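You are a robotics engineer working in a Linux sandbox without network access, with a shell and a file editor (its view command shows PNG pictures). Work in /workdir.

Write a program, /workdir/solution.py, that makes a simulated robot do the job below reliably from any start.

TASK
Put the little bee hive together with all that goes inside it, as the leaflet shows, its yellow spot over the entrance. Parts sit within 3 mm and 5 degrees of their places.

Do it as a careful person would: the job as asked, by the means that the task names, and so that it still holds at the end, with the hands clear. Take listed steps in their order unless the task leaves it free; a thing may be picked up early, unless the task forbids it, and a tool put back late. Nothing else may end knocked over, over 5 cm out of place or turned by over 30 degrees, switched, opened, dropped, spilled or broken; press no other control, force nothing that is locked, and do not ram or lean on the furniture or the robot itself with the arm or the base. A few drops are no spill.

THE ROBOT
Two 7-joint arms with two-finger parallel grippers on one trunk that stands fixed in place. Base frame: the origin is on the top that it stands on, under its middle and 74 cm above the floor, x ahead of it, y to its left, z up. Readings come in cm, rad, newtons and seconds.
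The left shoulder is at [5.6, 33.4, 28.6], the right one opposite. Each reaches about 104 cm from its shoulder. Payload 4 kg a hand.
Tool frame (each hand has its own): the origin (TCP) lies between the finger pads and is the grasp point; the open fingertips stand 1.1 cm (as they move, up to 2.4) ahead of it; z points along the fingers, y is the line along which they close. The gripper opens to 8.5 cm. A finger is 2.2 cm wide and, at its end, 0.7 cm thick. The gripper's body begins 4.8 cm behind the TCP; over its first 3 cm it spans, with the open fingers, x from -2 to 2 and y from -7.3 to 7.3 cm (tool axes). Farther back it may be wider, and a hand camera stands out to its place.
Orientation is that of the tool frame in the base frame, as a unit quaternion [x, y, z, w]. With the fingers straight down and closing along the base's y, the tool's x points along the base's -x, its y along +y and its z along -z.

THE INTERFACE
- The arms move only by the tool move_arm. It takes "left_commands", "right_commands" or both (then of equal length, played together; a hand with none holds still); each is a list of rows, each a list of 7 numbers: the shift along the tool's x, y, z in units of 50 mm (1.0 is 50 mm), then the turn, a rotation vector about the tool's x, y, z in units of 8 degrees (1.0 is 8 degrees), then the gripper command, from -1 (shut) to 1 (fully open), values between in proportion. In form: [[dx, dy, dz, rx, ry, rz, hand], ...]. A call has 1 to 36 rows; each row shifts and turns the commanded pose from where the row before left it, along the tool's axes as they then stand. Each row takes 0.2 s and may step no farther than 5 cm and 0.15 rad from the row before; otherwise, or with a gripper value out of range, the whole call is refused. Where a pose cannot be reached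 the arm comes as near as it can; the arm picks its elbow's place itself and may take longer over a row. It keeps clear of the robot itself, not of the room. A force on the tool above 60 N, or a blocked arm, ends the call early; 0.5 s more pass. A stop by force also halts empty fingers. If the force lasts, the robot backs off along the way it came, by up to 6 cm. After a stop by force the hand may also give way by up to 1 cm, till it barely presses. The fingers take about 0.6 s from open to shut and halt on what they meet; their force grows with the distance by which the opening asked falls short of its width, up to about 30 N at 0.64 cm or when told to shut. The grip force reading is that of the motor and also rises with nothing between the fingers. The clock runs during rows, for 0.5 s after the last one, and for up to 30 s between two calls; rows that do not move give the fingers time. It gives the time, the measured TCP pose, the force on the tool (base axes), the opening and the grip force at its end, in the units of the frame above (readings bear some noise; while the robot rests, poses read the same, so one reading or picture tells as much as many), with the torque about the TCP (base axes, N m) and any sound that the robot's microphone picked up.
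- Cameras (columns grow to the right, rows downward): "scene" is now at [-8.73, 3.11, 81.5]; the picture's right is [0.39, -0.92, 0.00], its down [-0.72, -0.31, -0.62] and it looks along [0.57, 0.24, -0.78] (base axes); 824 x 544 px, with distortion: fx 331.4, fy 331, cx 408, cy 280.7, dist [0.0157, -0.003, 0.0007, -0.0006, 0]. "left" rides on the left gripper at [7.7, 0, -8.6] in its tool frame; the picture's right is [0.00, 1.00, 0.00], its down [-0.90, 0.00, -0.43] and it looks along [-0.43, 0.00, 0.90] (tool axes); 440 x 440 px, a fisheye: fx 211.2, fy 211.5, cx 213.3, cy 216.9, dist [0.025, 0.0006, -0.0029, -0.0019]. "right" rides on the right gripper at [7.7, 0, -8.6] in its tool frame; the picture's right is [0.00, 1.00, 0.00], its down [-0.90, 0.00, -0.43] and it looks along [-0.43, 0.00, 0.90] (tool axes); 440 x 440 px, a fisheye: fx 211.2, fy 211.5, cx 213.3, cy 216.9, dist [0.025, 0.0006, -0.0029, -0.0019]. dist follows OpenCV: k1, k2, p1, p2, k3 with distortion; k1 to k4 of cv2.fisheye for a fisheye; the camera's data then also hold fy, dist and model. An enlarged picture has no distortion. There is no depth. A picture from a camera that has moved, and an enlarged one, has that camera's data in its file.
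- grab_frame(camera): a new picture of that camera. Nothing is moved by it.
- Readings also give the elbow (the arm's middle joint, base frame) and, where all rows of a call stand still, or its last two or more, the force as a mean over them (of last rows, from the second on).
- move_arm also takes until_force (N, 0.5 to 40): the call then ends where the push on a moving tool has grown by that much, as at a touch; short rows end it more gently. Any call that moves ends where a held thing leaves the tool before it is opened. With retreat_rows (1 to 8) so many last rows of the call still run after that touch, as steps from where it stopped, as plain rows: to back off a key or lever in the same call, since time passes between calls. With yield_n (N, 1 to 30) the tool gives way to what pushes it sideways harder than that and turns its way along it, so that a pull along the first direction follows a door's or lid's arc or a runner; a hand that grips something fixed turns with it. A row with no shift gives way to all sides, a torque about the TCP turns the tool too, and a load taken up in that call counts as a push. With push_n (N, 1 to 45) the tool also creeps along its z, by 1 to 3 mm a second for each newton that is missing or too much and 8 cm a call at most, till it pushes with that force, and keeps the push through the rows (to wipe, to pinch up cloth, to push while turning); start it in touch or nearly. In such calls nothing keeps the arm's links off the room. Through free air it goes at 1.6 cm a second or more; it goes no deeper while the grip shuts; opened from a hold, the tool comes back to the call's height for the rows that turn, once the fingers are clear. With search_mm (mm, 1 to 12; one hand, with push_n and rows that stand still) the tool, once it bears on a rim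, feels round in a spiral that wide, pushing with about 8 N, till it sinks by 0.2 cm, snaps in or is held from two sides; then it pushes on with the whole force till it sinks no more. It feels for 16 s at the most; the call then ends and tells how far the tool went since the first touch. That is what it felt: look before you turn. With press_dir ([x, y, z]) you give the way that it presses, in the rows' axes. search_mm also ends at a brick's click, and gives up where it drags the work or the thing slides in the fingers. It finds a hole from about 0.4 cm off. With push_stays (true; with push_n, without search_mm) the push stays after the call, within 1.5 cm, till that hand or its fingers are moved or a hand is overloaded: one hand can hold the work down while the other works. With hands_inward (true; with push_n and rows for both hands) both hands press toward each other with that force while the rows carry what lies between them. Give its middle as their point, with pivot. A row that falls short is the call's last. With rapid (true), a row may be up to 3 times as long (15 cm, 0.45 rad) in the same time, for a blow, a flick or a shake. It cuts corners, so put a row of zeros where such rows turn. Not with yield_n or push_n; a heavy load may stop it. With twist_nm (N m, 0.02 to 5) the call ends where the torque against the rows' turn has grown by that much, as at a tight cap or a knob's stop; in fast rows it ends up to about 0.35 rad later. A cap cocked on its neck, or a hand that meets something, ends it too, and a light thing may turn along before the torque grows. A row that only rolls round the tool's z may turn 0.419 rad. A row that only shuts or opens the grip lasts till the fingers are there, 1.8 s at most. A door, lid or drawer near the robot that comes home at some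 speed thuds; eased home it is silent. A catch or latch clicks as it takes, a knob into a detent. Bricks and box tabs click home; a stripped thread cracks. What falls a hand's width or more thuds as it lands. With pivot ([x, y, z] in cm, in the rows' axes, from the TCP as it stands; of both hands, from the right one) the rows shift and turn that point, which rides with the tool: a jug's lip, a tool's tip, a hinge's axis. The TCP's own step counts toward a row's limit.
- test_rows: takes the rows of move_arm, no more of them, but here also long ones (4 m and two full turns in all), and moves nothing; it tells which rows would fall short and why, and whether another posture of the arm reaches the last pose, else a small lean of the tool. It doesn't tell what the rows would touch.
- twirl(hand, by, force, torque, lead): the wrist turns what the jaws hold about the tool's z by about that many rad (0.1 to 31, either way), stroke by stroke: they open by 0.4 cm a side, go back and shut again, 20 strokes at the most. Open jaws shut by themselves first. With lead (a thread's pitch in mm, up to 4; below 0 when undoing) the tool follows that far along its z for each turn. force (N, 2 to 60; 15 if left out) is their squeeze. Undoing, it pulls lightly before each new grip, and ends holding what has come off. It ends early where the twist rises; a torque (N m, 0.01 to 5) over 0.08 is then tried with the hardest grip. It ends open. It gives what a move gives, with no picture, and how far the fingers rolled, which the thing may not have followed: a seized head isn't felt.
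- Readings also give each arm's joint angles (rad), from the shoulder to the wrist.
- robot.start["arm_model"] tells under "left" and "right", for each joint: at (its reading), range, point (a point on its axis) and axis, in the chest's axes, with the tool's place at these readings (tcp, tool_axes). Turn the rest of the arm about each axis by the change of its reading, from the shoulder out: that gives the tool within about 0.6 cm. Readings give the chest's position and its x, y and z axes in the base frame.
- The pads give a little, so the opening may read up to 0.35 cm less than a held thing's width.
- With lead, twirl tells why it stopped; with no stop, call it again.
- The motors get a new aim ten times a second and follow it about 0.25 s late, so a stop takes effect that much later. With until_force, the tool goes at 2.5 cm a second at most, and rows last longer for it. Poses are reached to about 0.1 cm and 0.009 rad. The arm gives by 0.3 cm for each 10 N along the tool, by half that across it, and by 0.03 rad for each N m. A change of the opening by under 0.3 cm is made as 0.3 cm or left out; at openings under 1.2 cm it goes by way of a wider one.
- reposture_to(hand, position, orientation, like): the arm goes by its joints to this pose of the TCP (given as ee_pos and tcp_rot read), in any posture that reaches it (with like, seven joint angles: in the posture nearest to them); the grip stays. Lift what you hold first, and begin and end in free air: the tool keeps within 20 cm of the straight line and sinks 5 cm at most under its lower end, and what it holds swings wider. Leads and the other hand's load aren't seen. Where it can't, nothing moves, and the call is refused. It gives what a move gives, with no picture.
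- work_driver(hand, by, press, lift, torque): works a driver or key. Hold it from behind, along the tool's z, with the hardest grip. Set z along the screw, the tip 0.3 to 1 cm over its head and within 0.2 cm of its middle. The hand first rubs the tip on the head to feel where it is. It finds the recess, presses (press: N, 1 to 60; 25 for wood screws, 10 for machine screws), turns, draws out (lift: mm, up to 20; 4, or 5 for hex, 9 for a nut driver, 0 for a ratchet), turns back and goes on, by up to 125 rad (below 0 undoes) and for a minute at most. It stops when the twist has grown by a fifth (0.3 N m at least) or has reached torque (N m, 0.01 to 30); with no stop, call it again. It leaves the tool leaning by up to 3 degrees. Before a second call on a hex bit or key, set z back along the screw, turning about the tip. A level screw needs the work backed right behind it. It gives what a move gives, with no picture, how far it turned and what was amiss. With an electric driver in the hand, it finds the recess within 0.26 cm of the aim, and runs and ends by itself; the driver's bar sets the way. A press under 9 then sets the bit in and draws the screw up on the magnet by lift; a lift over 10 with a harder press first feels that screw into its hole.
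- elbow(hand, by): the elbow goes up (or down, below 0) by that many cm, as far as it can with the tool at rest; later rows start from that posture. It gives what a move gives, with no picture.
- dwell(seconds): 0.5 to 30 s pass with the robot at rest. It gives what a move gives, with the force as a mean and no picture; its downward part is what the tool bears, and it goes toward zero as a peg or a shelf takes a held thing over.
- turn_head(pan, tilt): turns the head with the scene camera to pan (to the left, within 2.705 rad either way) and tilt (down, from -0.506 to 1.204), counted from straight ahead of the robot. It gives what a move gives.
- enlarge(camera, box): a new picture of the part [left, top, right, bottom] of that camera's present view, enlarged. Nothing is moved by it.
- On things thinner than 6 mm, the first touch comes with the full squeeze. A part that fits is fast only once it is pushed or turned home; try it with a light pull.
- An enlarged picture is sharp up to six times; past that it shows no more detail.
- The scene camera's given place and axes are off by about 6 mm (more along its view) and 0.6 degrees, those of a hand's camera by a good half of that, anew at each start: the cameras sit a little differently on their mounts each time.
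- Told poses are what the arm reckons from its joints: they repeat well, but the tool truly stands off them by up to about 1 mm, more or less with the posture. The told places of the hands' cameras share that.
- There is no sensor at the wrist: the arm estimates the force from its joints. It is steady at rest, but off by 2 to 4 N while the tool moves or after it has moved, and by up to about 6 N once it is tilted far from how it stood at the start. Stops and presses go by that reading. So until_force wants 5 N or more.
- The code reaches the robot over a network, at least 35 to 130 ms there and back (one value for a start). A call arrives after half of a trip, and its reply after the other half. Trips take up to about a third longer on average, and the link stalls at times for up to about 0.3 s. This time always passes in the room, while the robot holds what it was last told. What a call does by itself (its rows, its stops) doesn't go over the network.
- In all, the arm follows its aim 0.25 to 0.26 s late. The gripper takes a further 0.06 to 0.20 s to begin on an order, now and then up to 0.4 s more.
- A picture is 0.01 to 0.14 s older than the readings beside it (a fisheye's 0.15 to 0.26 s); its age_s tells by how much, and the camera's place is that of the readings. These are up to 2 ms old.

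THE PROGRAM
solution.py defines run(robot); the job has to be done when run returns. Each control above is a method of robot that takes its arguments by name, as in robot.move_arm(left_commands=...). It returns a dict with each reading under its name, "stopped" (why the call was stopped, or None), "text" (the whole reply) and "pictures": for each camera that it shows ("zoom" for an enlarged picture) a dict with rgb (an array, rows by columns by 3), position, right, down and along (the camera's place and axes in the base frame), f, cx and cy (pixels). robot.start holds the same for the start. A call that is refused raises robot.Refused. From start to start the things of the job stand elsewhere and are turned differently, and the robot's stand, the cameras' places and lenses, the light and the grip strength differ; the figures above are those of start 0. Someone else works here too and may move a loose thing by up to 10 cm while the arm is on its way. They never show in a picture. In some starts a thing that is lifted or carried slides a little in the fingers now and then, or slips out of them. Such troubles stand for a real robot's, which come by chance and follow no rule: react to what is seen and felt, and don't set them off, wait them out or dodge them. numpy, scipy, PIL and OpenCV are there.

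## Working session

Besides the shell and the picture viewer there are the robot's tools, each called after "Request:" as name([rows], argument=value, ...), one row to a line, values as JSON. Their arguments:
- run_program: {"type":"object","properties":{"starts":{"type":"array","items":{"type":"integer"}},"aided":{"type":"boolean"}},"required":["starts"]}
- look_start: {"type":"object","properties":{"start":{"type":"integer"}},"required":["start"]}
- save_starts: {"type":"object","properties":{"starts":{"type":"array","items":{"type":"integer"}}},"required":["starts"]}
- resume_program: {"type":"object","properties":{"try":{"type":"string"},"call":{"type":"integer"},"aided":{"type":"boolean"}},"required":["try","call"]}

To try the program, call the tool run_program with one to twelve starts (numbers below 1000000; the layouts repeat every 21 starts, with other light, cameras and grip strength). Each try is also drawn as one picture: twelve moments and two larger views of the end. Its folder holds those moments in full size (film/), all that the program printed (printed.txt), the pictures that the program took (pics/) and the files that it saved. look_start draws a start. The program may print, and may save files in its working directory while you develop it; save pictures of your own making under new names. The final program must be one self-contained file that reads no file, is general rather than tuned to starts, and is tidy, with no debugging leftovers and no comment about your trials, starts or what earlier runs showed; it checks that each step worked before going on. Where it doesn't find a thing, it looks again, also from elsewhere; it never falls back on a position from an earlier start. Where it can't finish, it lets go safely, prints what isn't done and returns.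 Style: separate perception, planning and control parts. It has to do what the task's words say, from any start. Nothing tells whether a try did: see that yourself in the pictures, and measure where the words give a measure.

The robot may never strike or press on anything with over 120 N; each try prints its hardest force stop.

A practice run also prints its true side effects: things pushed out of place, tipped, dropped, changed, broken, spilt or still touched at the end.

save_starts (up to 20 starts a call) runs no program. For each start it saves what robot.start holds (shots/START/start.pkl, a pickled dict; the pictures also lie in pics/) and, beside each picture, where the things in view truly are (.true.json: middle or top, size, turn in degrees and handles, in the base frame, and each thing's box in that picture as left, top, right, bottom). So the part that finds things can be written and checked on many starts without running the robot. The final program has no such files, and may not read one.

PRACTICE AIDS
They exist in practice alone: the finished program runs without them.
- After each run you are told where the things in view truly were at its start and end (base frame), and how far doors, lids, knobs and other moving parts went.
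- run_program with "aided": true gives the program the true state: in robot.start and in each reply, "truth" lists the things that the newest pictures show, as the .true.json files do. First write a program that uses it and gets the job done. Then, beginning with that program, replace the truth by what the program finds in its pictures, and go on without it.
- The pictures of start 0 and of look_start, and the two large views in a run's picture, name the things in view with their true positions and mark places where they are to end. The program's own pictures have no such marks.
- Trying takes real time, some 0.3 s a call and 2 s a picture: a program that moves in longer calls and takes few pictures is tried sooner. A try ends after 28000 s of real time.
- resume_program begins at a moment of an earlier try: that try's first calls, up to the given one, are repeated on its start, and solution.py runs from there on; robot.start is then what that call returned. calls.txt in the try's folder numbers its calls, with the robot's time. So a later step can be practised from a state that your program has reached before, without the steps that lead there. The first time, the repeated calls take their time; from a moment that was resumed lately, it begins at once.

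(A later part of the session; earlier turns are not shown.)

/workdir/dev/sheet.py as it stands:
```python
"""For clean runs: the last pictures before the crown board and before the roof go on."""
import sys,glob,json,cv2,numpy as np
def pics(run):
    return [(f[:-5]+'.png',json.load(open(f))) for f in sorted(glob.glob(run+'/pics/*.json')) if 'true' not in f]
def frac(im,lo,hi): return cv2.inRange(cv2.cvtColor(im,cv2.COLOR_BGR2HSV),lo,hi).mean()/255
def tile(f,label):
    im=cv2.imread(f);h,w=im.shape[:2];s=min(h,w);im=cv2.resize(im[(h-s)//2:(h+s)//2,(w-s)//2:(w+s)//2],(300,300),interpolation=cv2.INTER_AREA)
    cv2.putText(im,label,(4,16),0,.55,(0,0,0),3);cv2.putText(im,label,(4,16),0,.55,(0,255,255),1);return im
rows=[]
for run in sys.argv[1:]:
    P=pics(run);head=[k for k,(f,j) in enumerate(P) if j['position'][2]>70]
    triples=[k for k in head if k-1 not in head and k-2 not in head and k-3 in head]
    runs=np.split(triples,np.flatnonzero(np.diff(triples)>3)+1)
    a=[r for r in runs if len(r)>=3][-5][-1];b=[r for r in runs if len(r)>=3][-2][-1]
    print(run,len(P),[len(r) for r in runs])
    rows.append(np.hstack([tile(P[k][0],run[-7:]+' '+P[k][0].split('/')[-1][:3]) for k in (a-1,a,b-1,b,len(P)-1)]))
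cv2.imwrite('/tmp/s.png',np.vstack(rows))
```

View /tmp/s36.png

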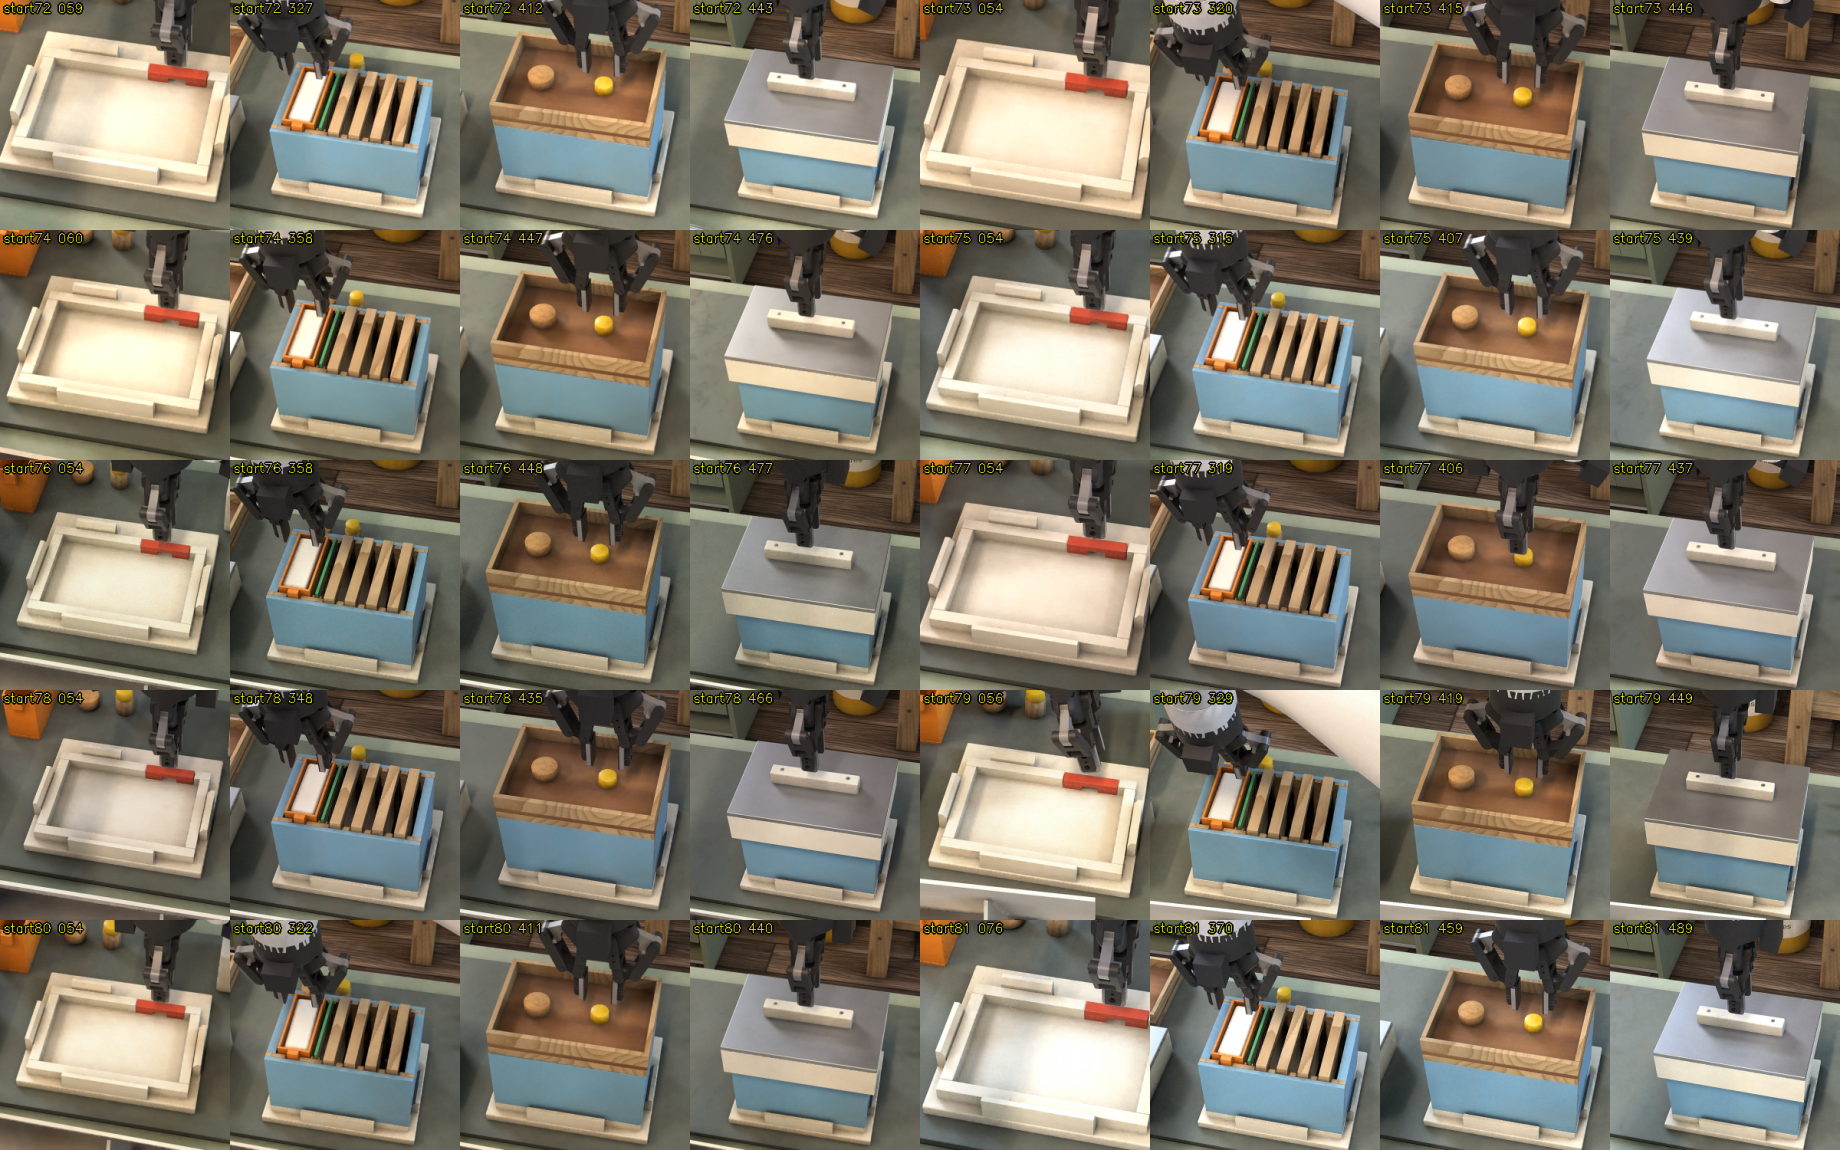

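View /tmp/s37.png

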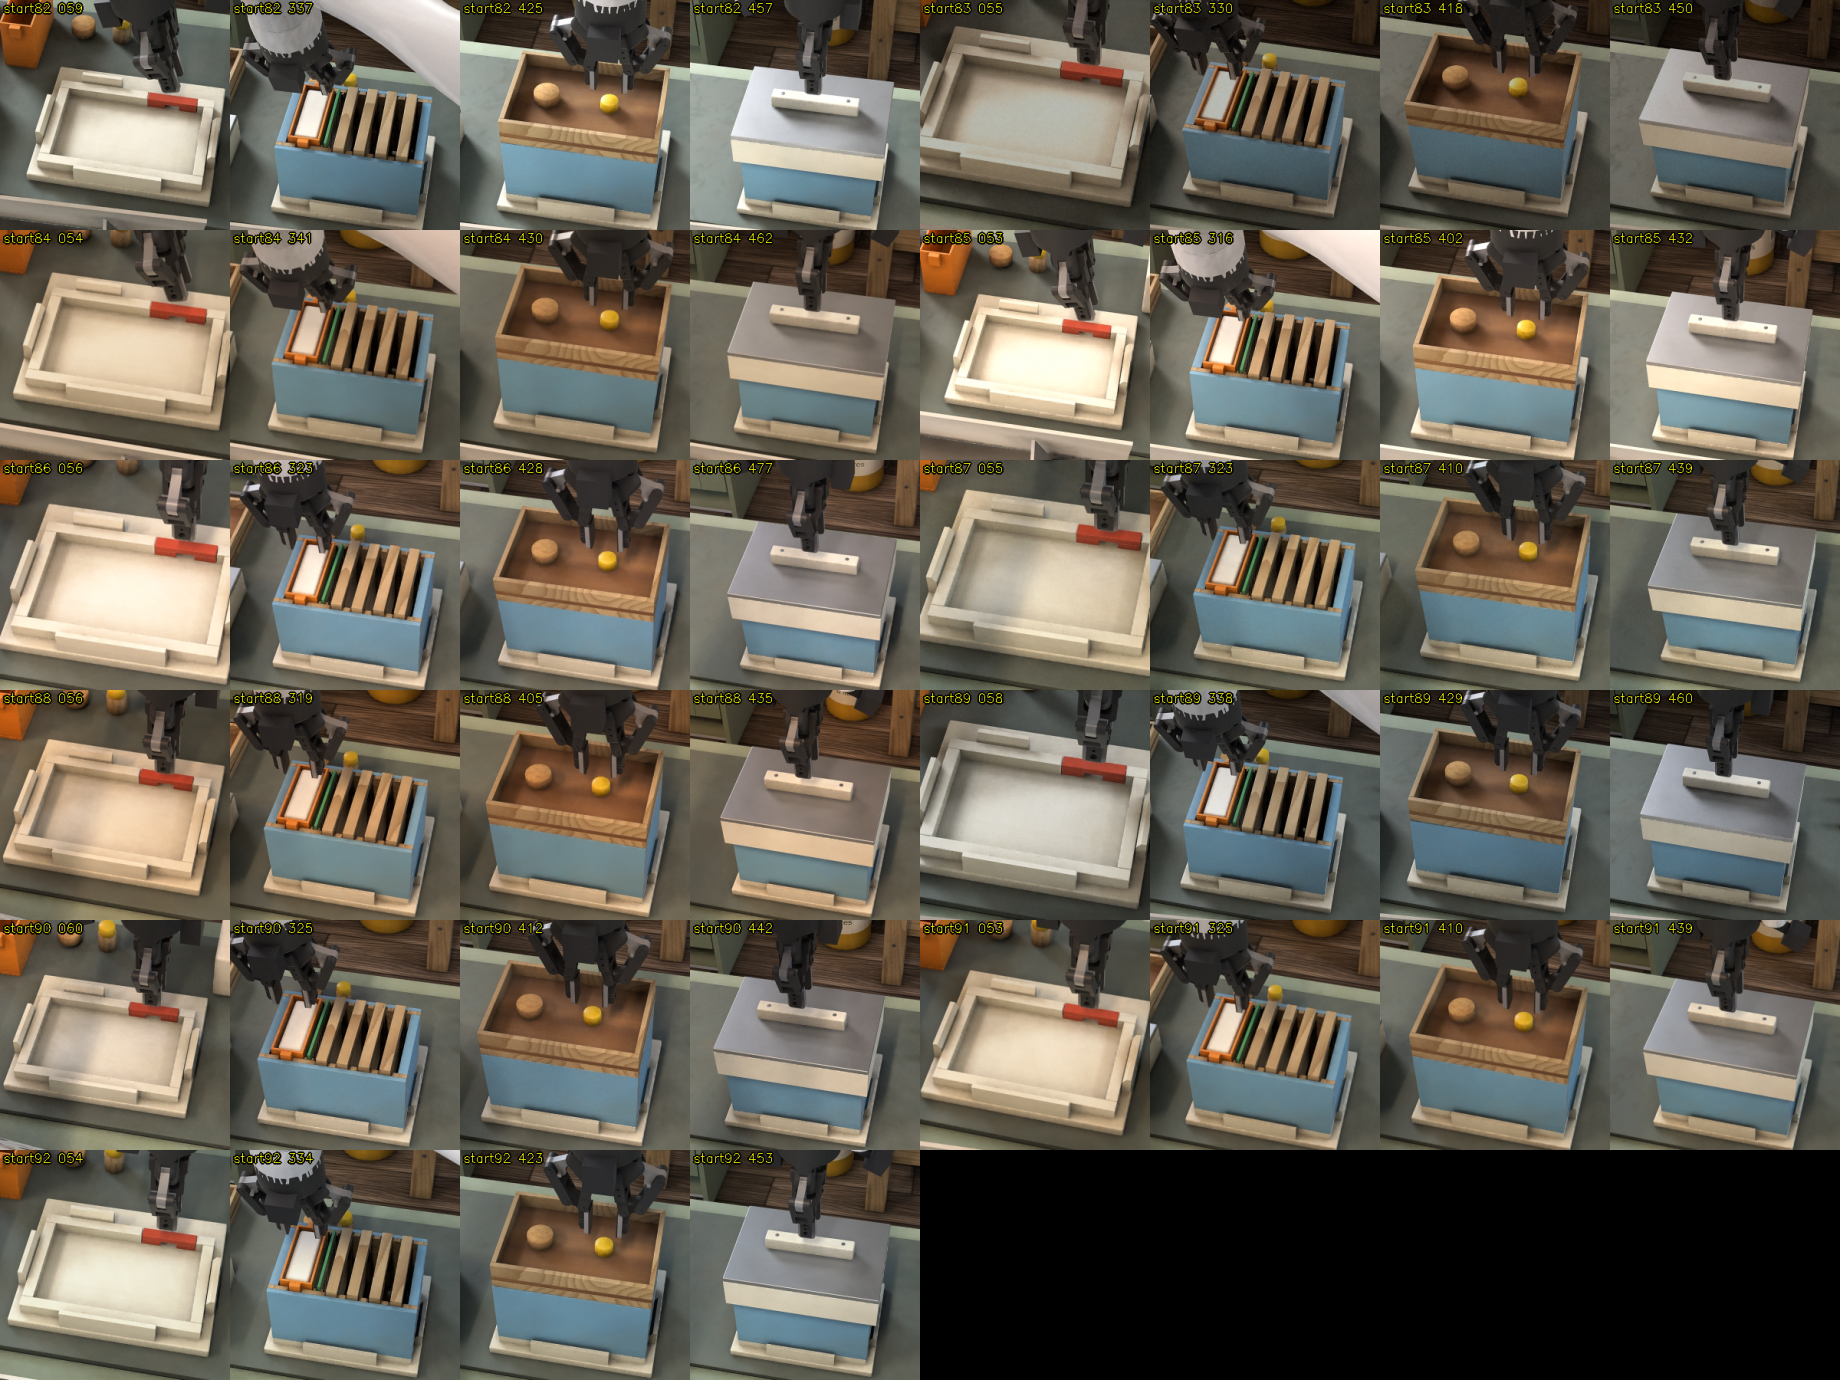

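```bash
cd /workdir && cat dev/spot.py; cmp solution.py /tmp/final_v3.py && echo same; cat runs/03[67]_*/printed.txt | sort | uniq -c | sort -rn | grep -v together; grep -l slipped runs/03[67]_*/printed.txt | wc -l; sed -n 1,40p solution.py
```

```text
"""For clean runs: the best hand picture of the hive's front after the body is on."""
import sys,re
exec(open('dev/sheet.py').read().split('rows=[]')[0])
sys.path.insert(0,'/workdir');sys.dont_write_bytecode=True
import solution as S
T=[]
for run in sys.argv[1:]:
    P=pics(run);s=''.join('S' if j['position'][2]>70 else 'h' for f,j in P)
    ends=[m.end()-1 for m in re.finditer('hShShhShhShhShhS',s)]
    j=P[ends[-1]][1];o,a=np.array(j['position']),np.array(j['along']);mid=o+a*(10-o[2])/a[2]
    mid=min(([52,18],[52,13],[57,13]),key=lambda m:np.hypot(*(mid[:2]-m)));spot=np.array([mid[0]+6.4,mid[1]-4.45,6.0]);best=None
    for f,j in P[ends[1]-2:]:
        line=np.array(j['position'])-spot
        if line[0]<2: continue
        im=cv2.imread(f);L=S.Lens(dict(j,rgb=im));loc=S.transform(S.inverse(S.camera_pose(j)),spot);u=L.pixels(loc)
        if loc[2]<0 or not L.shows(u) or (u<25).any() or (u>L.size-25).any(): continue
        r=int(7*j['f']/np.linalg.norm(line));c=cv2.resize(cv2.getRectSubPix(im,(2*r,2*r),tuple(map(float,u))),(240,240),interpolation=cv2.INTER_CUBIC)
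        sc=frac(c[70:170,70:170],(19,130,90),(32,255,255))*(frac(c,(88,40,40),(115,255,255))>.05)*line[0]/np.linalg.norm(line)
        if best is None or sc>best[0]: best=sc,c,f
    c=best[1] if best else np.zeros((240,240,3),np.uint8)
    cv2.putText(c,run[-7:],(4,16),0,.55,(0,0,0),3);cv2.putText(c,run[-7:],(4,16),0,.55,(255,255,255),1);T.append(c)
T+=[0*T[0]]*(-len(T)%7)
cv2.imwrite('/tmp/s.png',np.vstack([np.hstack(T[k:k+7]) for k in range(0,len(T),7)]))
same
      3 Setback with the frame: the part slipped out.
      2 Setback with the feeder: the part slipped out.
      1 Setback with the roof: the part slipped out.
      1 Setback with the excluder: the part slipped out.
      1 Setback with the crown: the part slipped out.
      1 Setback with the block: the part slipped out.
6
"""Puts a little bee hive together with two arms and three cameras.

Lengths are in cm and angles in rad. A pose is a 4 x 4 matrix in the base frame.
The sections are: geometry, the kit, perception, planning, control and the job.
"""
from contextlib import suppress
from dataclasses import dataclass, field, replace
from functools import cached_property, lru_cache
from itertools import chain, cycle, islice, permutations, product

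import cv2
import numpy as np
from scipy.spatial import ConvexHull
from scipy.spatial.transform import Rotation

# ======================================================================== geometry

X, Y, Z = np.eye(3)


def pose(position=(0, 0, 0), turn=(0, 0, 0)):
    """The pose with this position and this rotation vector or matrix."""
    turn = np.asarray(turn, float)
    result = np.eye(4)
    result[:3, :3] = turn if turn.ndim == 2 else cv2.Rodrigues(turn)[0]
    result[:3, 3] = position
    return result


def inverse(frame):
    return pose(-frame[:3, :3].T @ frame[:3, 3], frame[:3, :3].T)


def transform(frame, points):
    return np.asarray(points) @ frame[:3, :3].T + frame[:3, 3]


def shifted(frame, shift):
    return pose(shift) @ frame
```

```bash
cd /workdir && python3 dev/spot.py runs/036_* runs/037_*; find . -name __pycache__ -prune -exec rm -rf {} +; cmp solution.py /tmp/final_v3.py && echo same
```

```text
same
```

View /tmp/s.png

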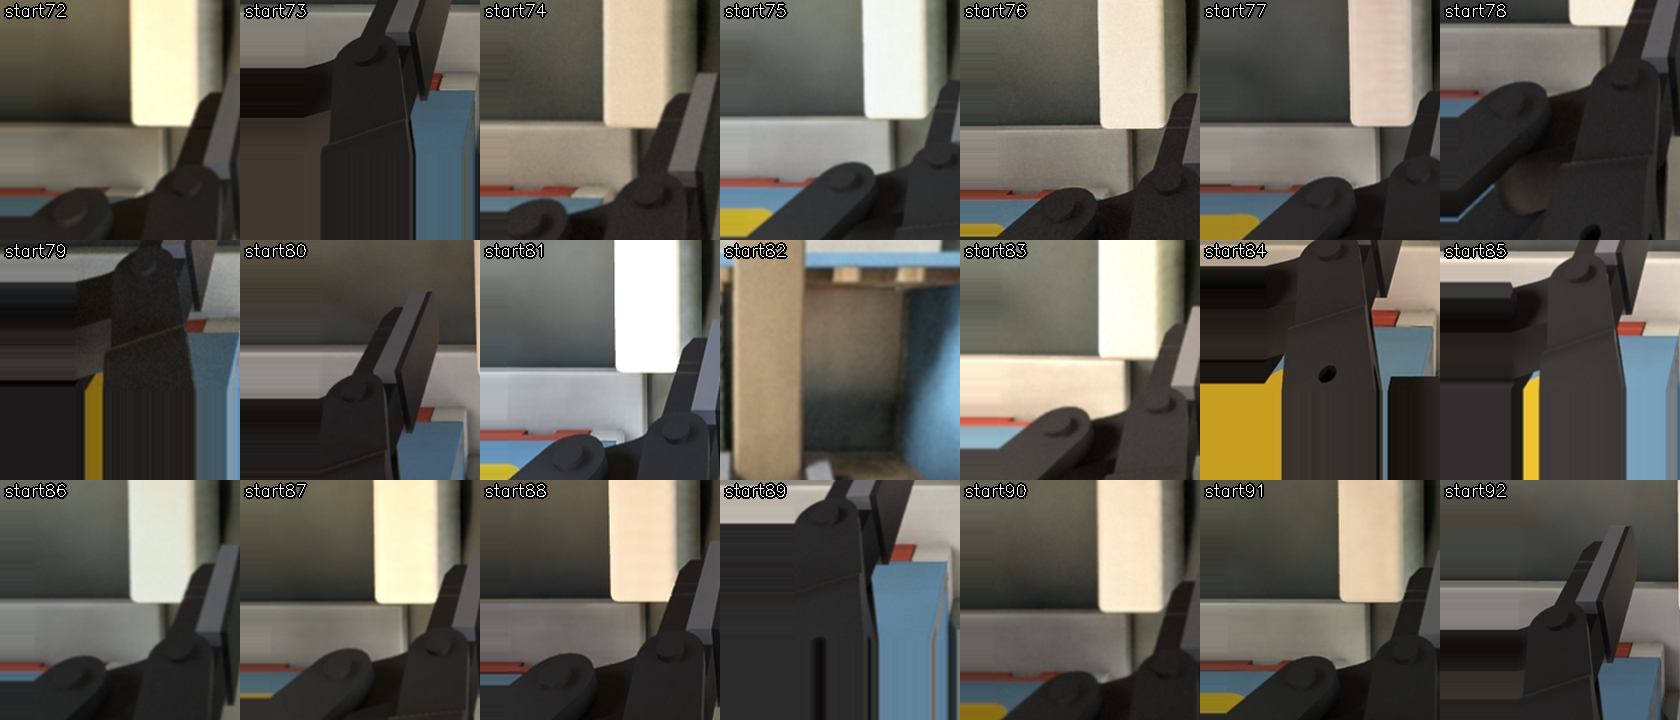

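View /workdir/runs/037_start86/film.png

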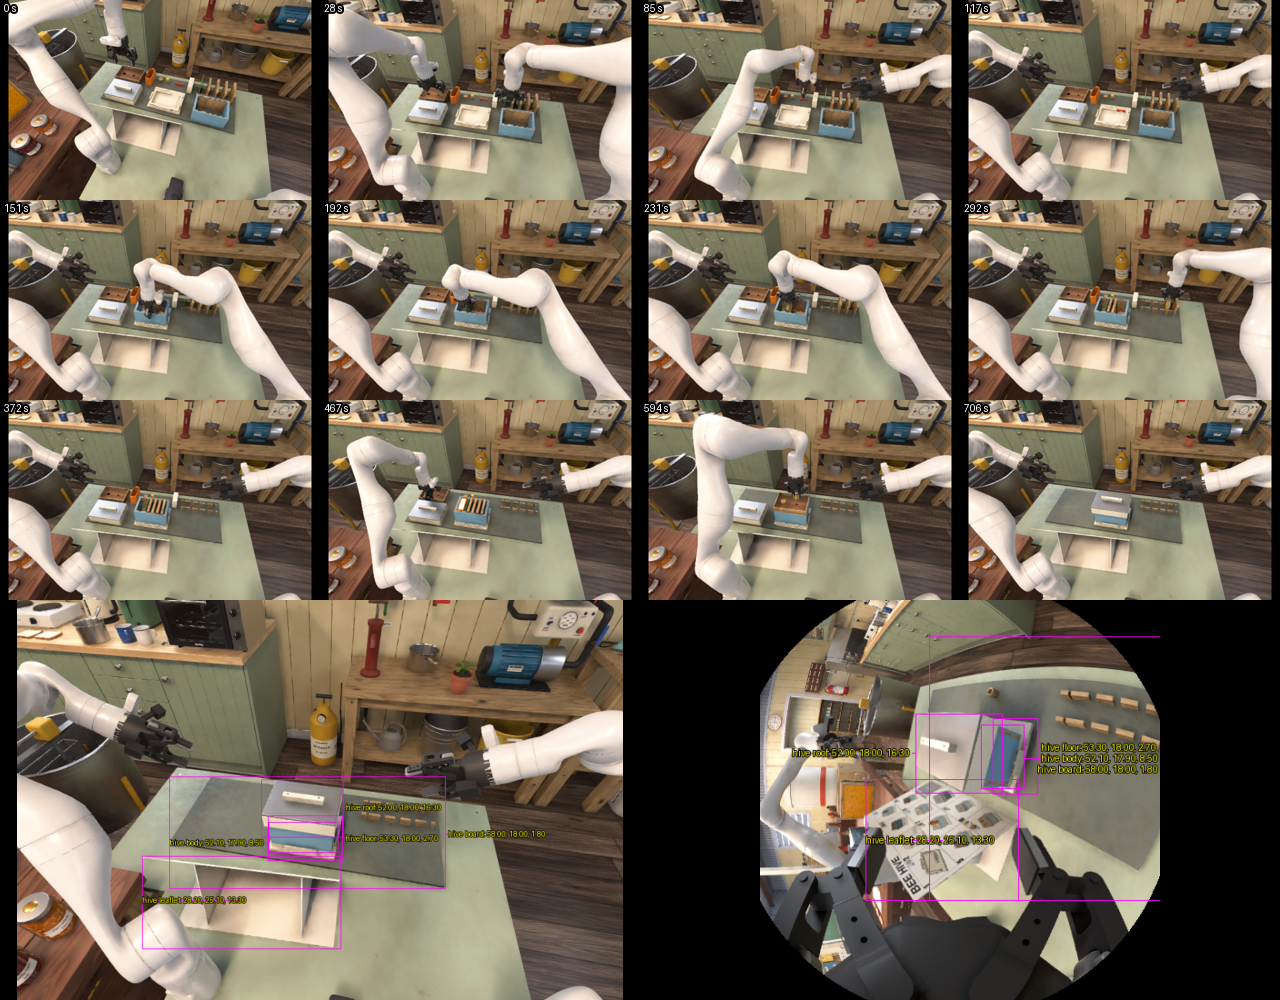

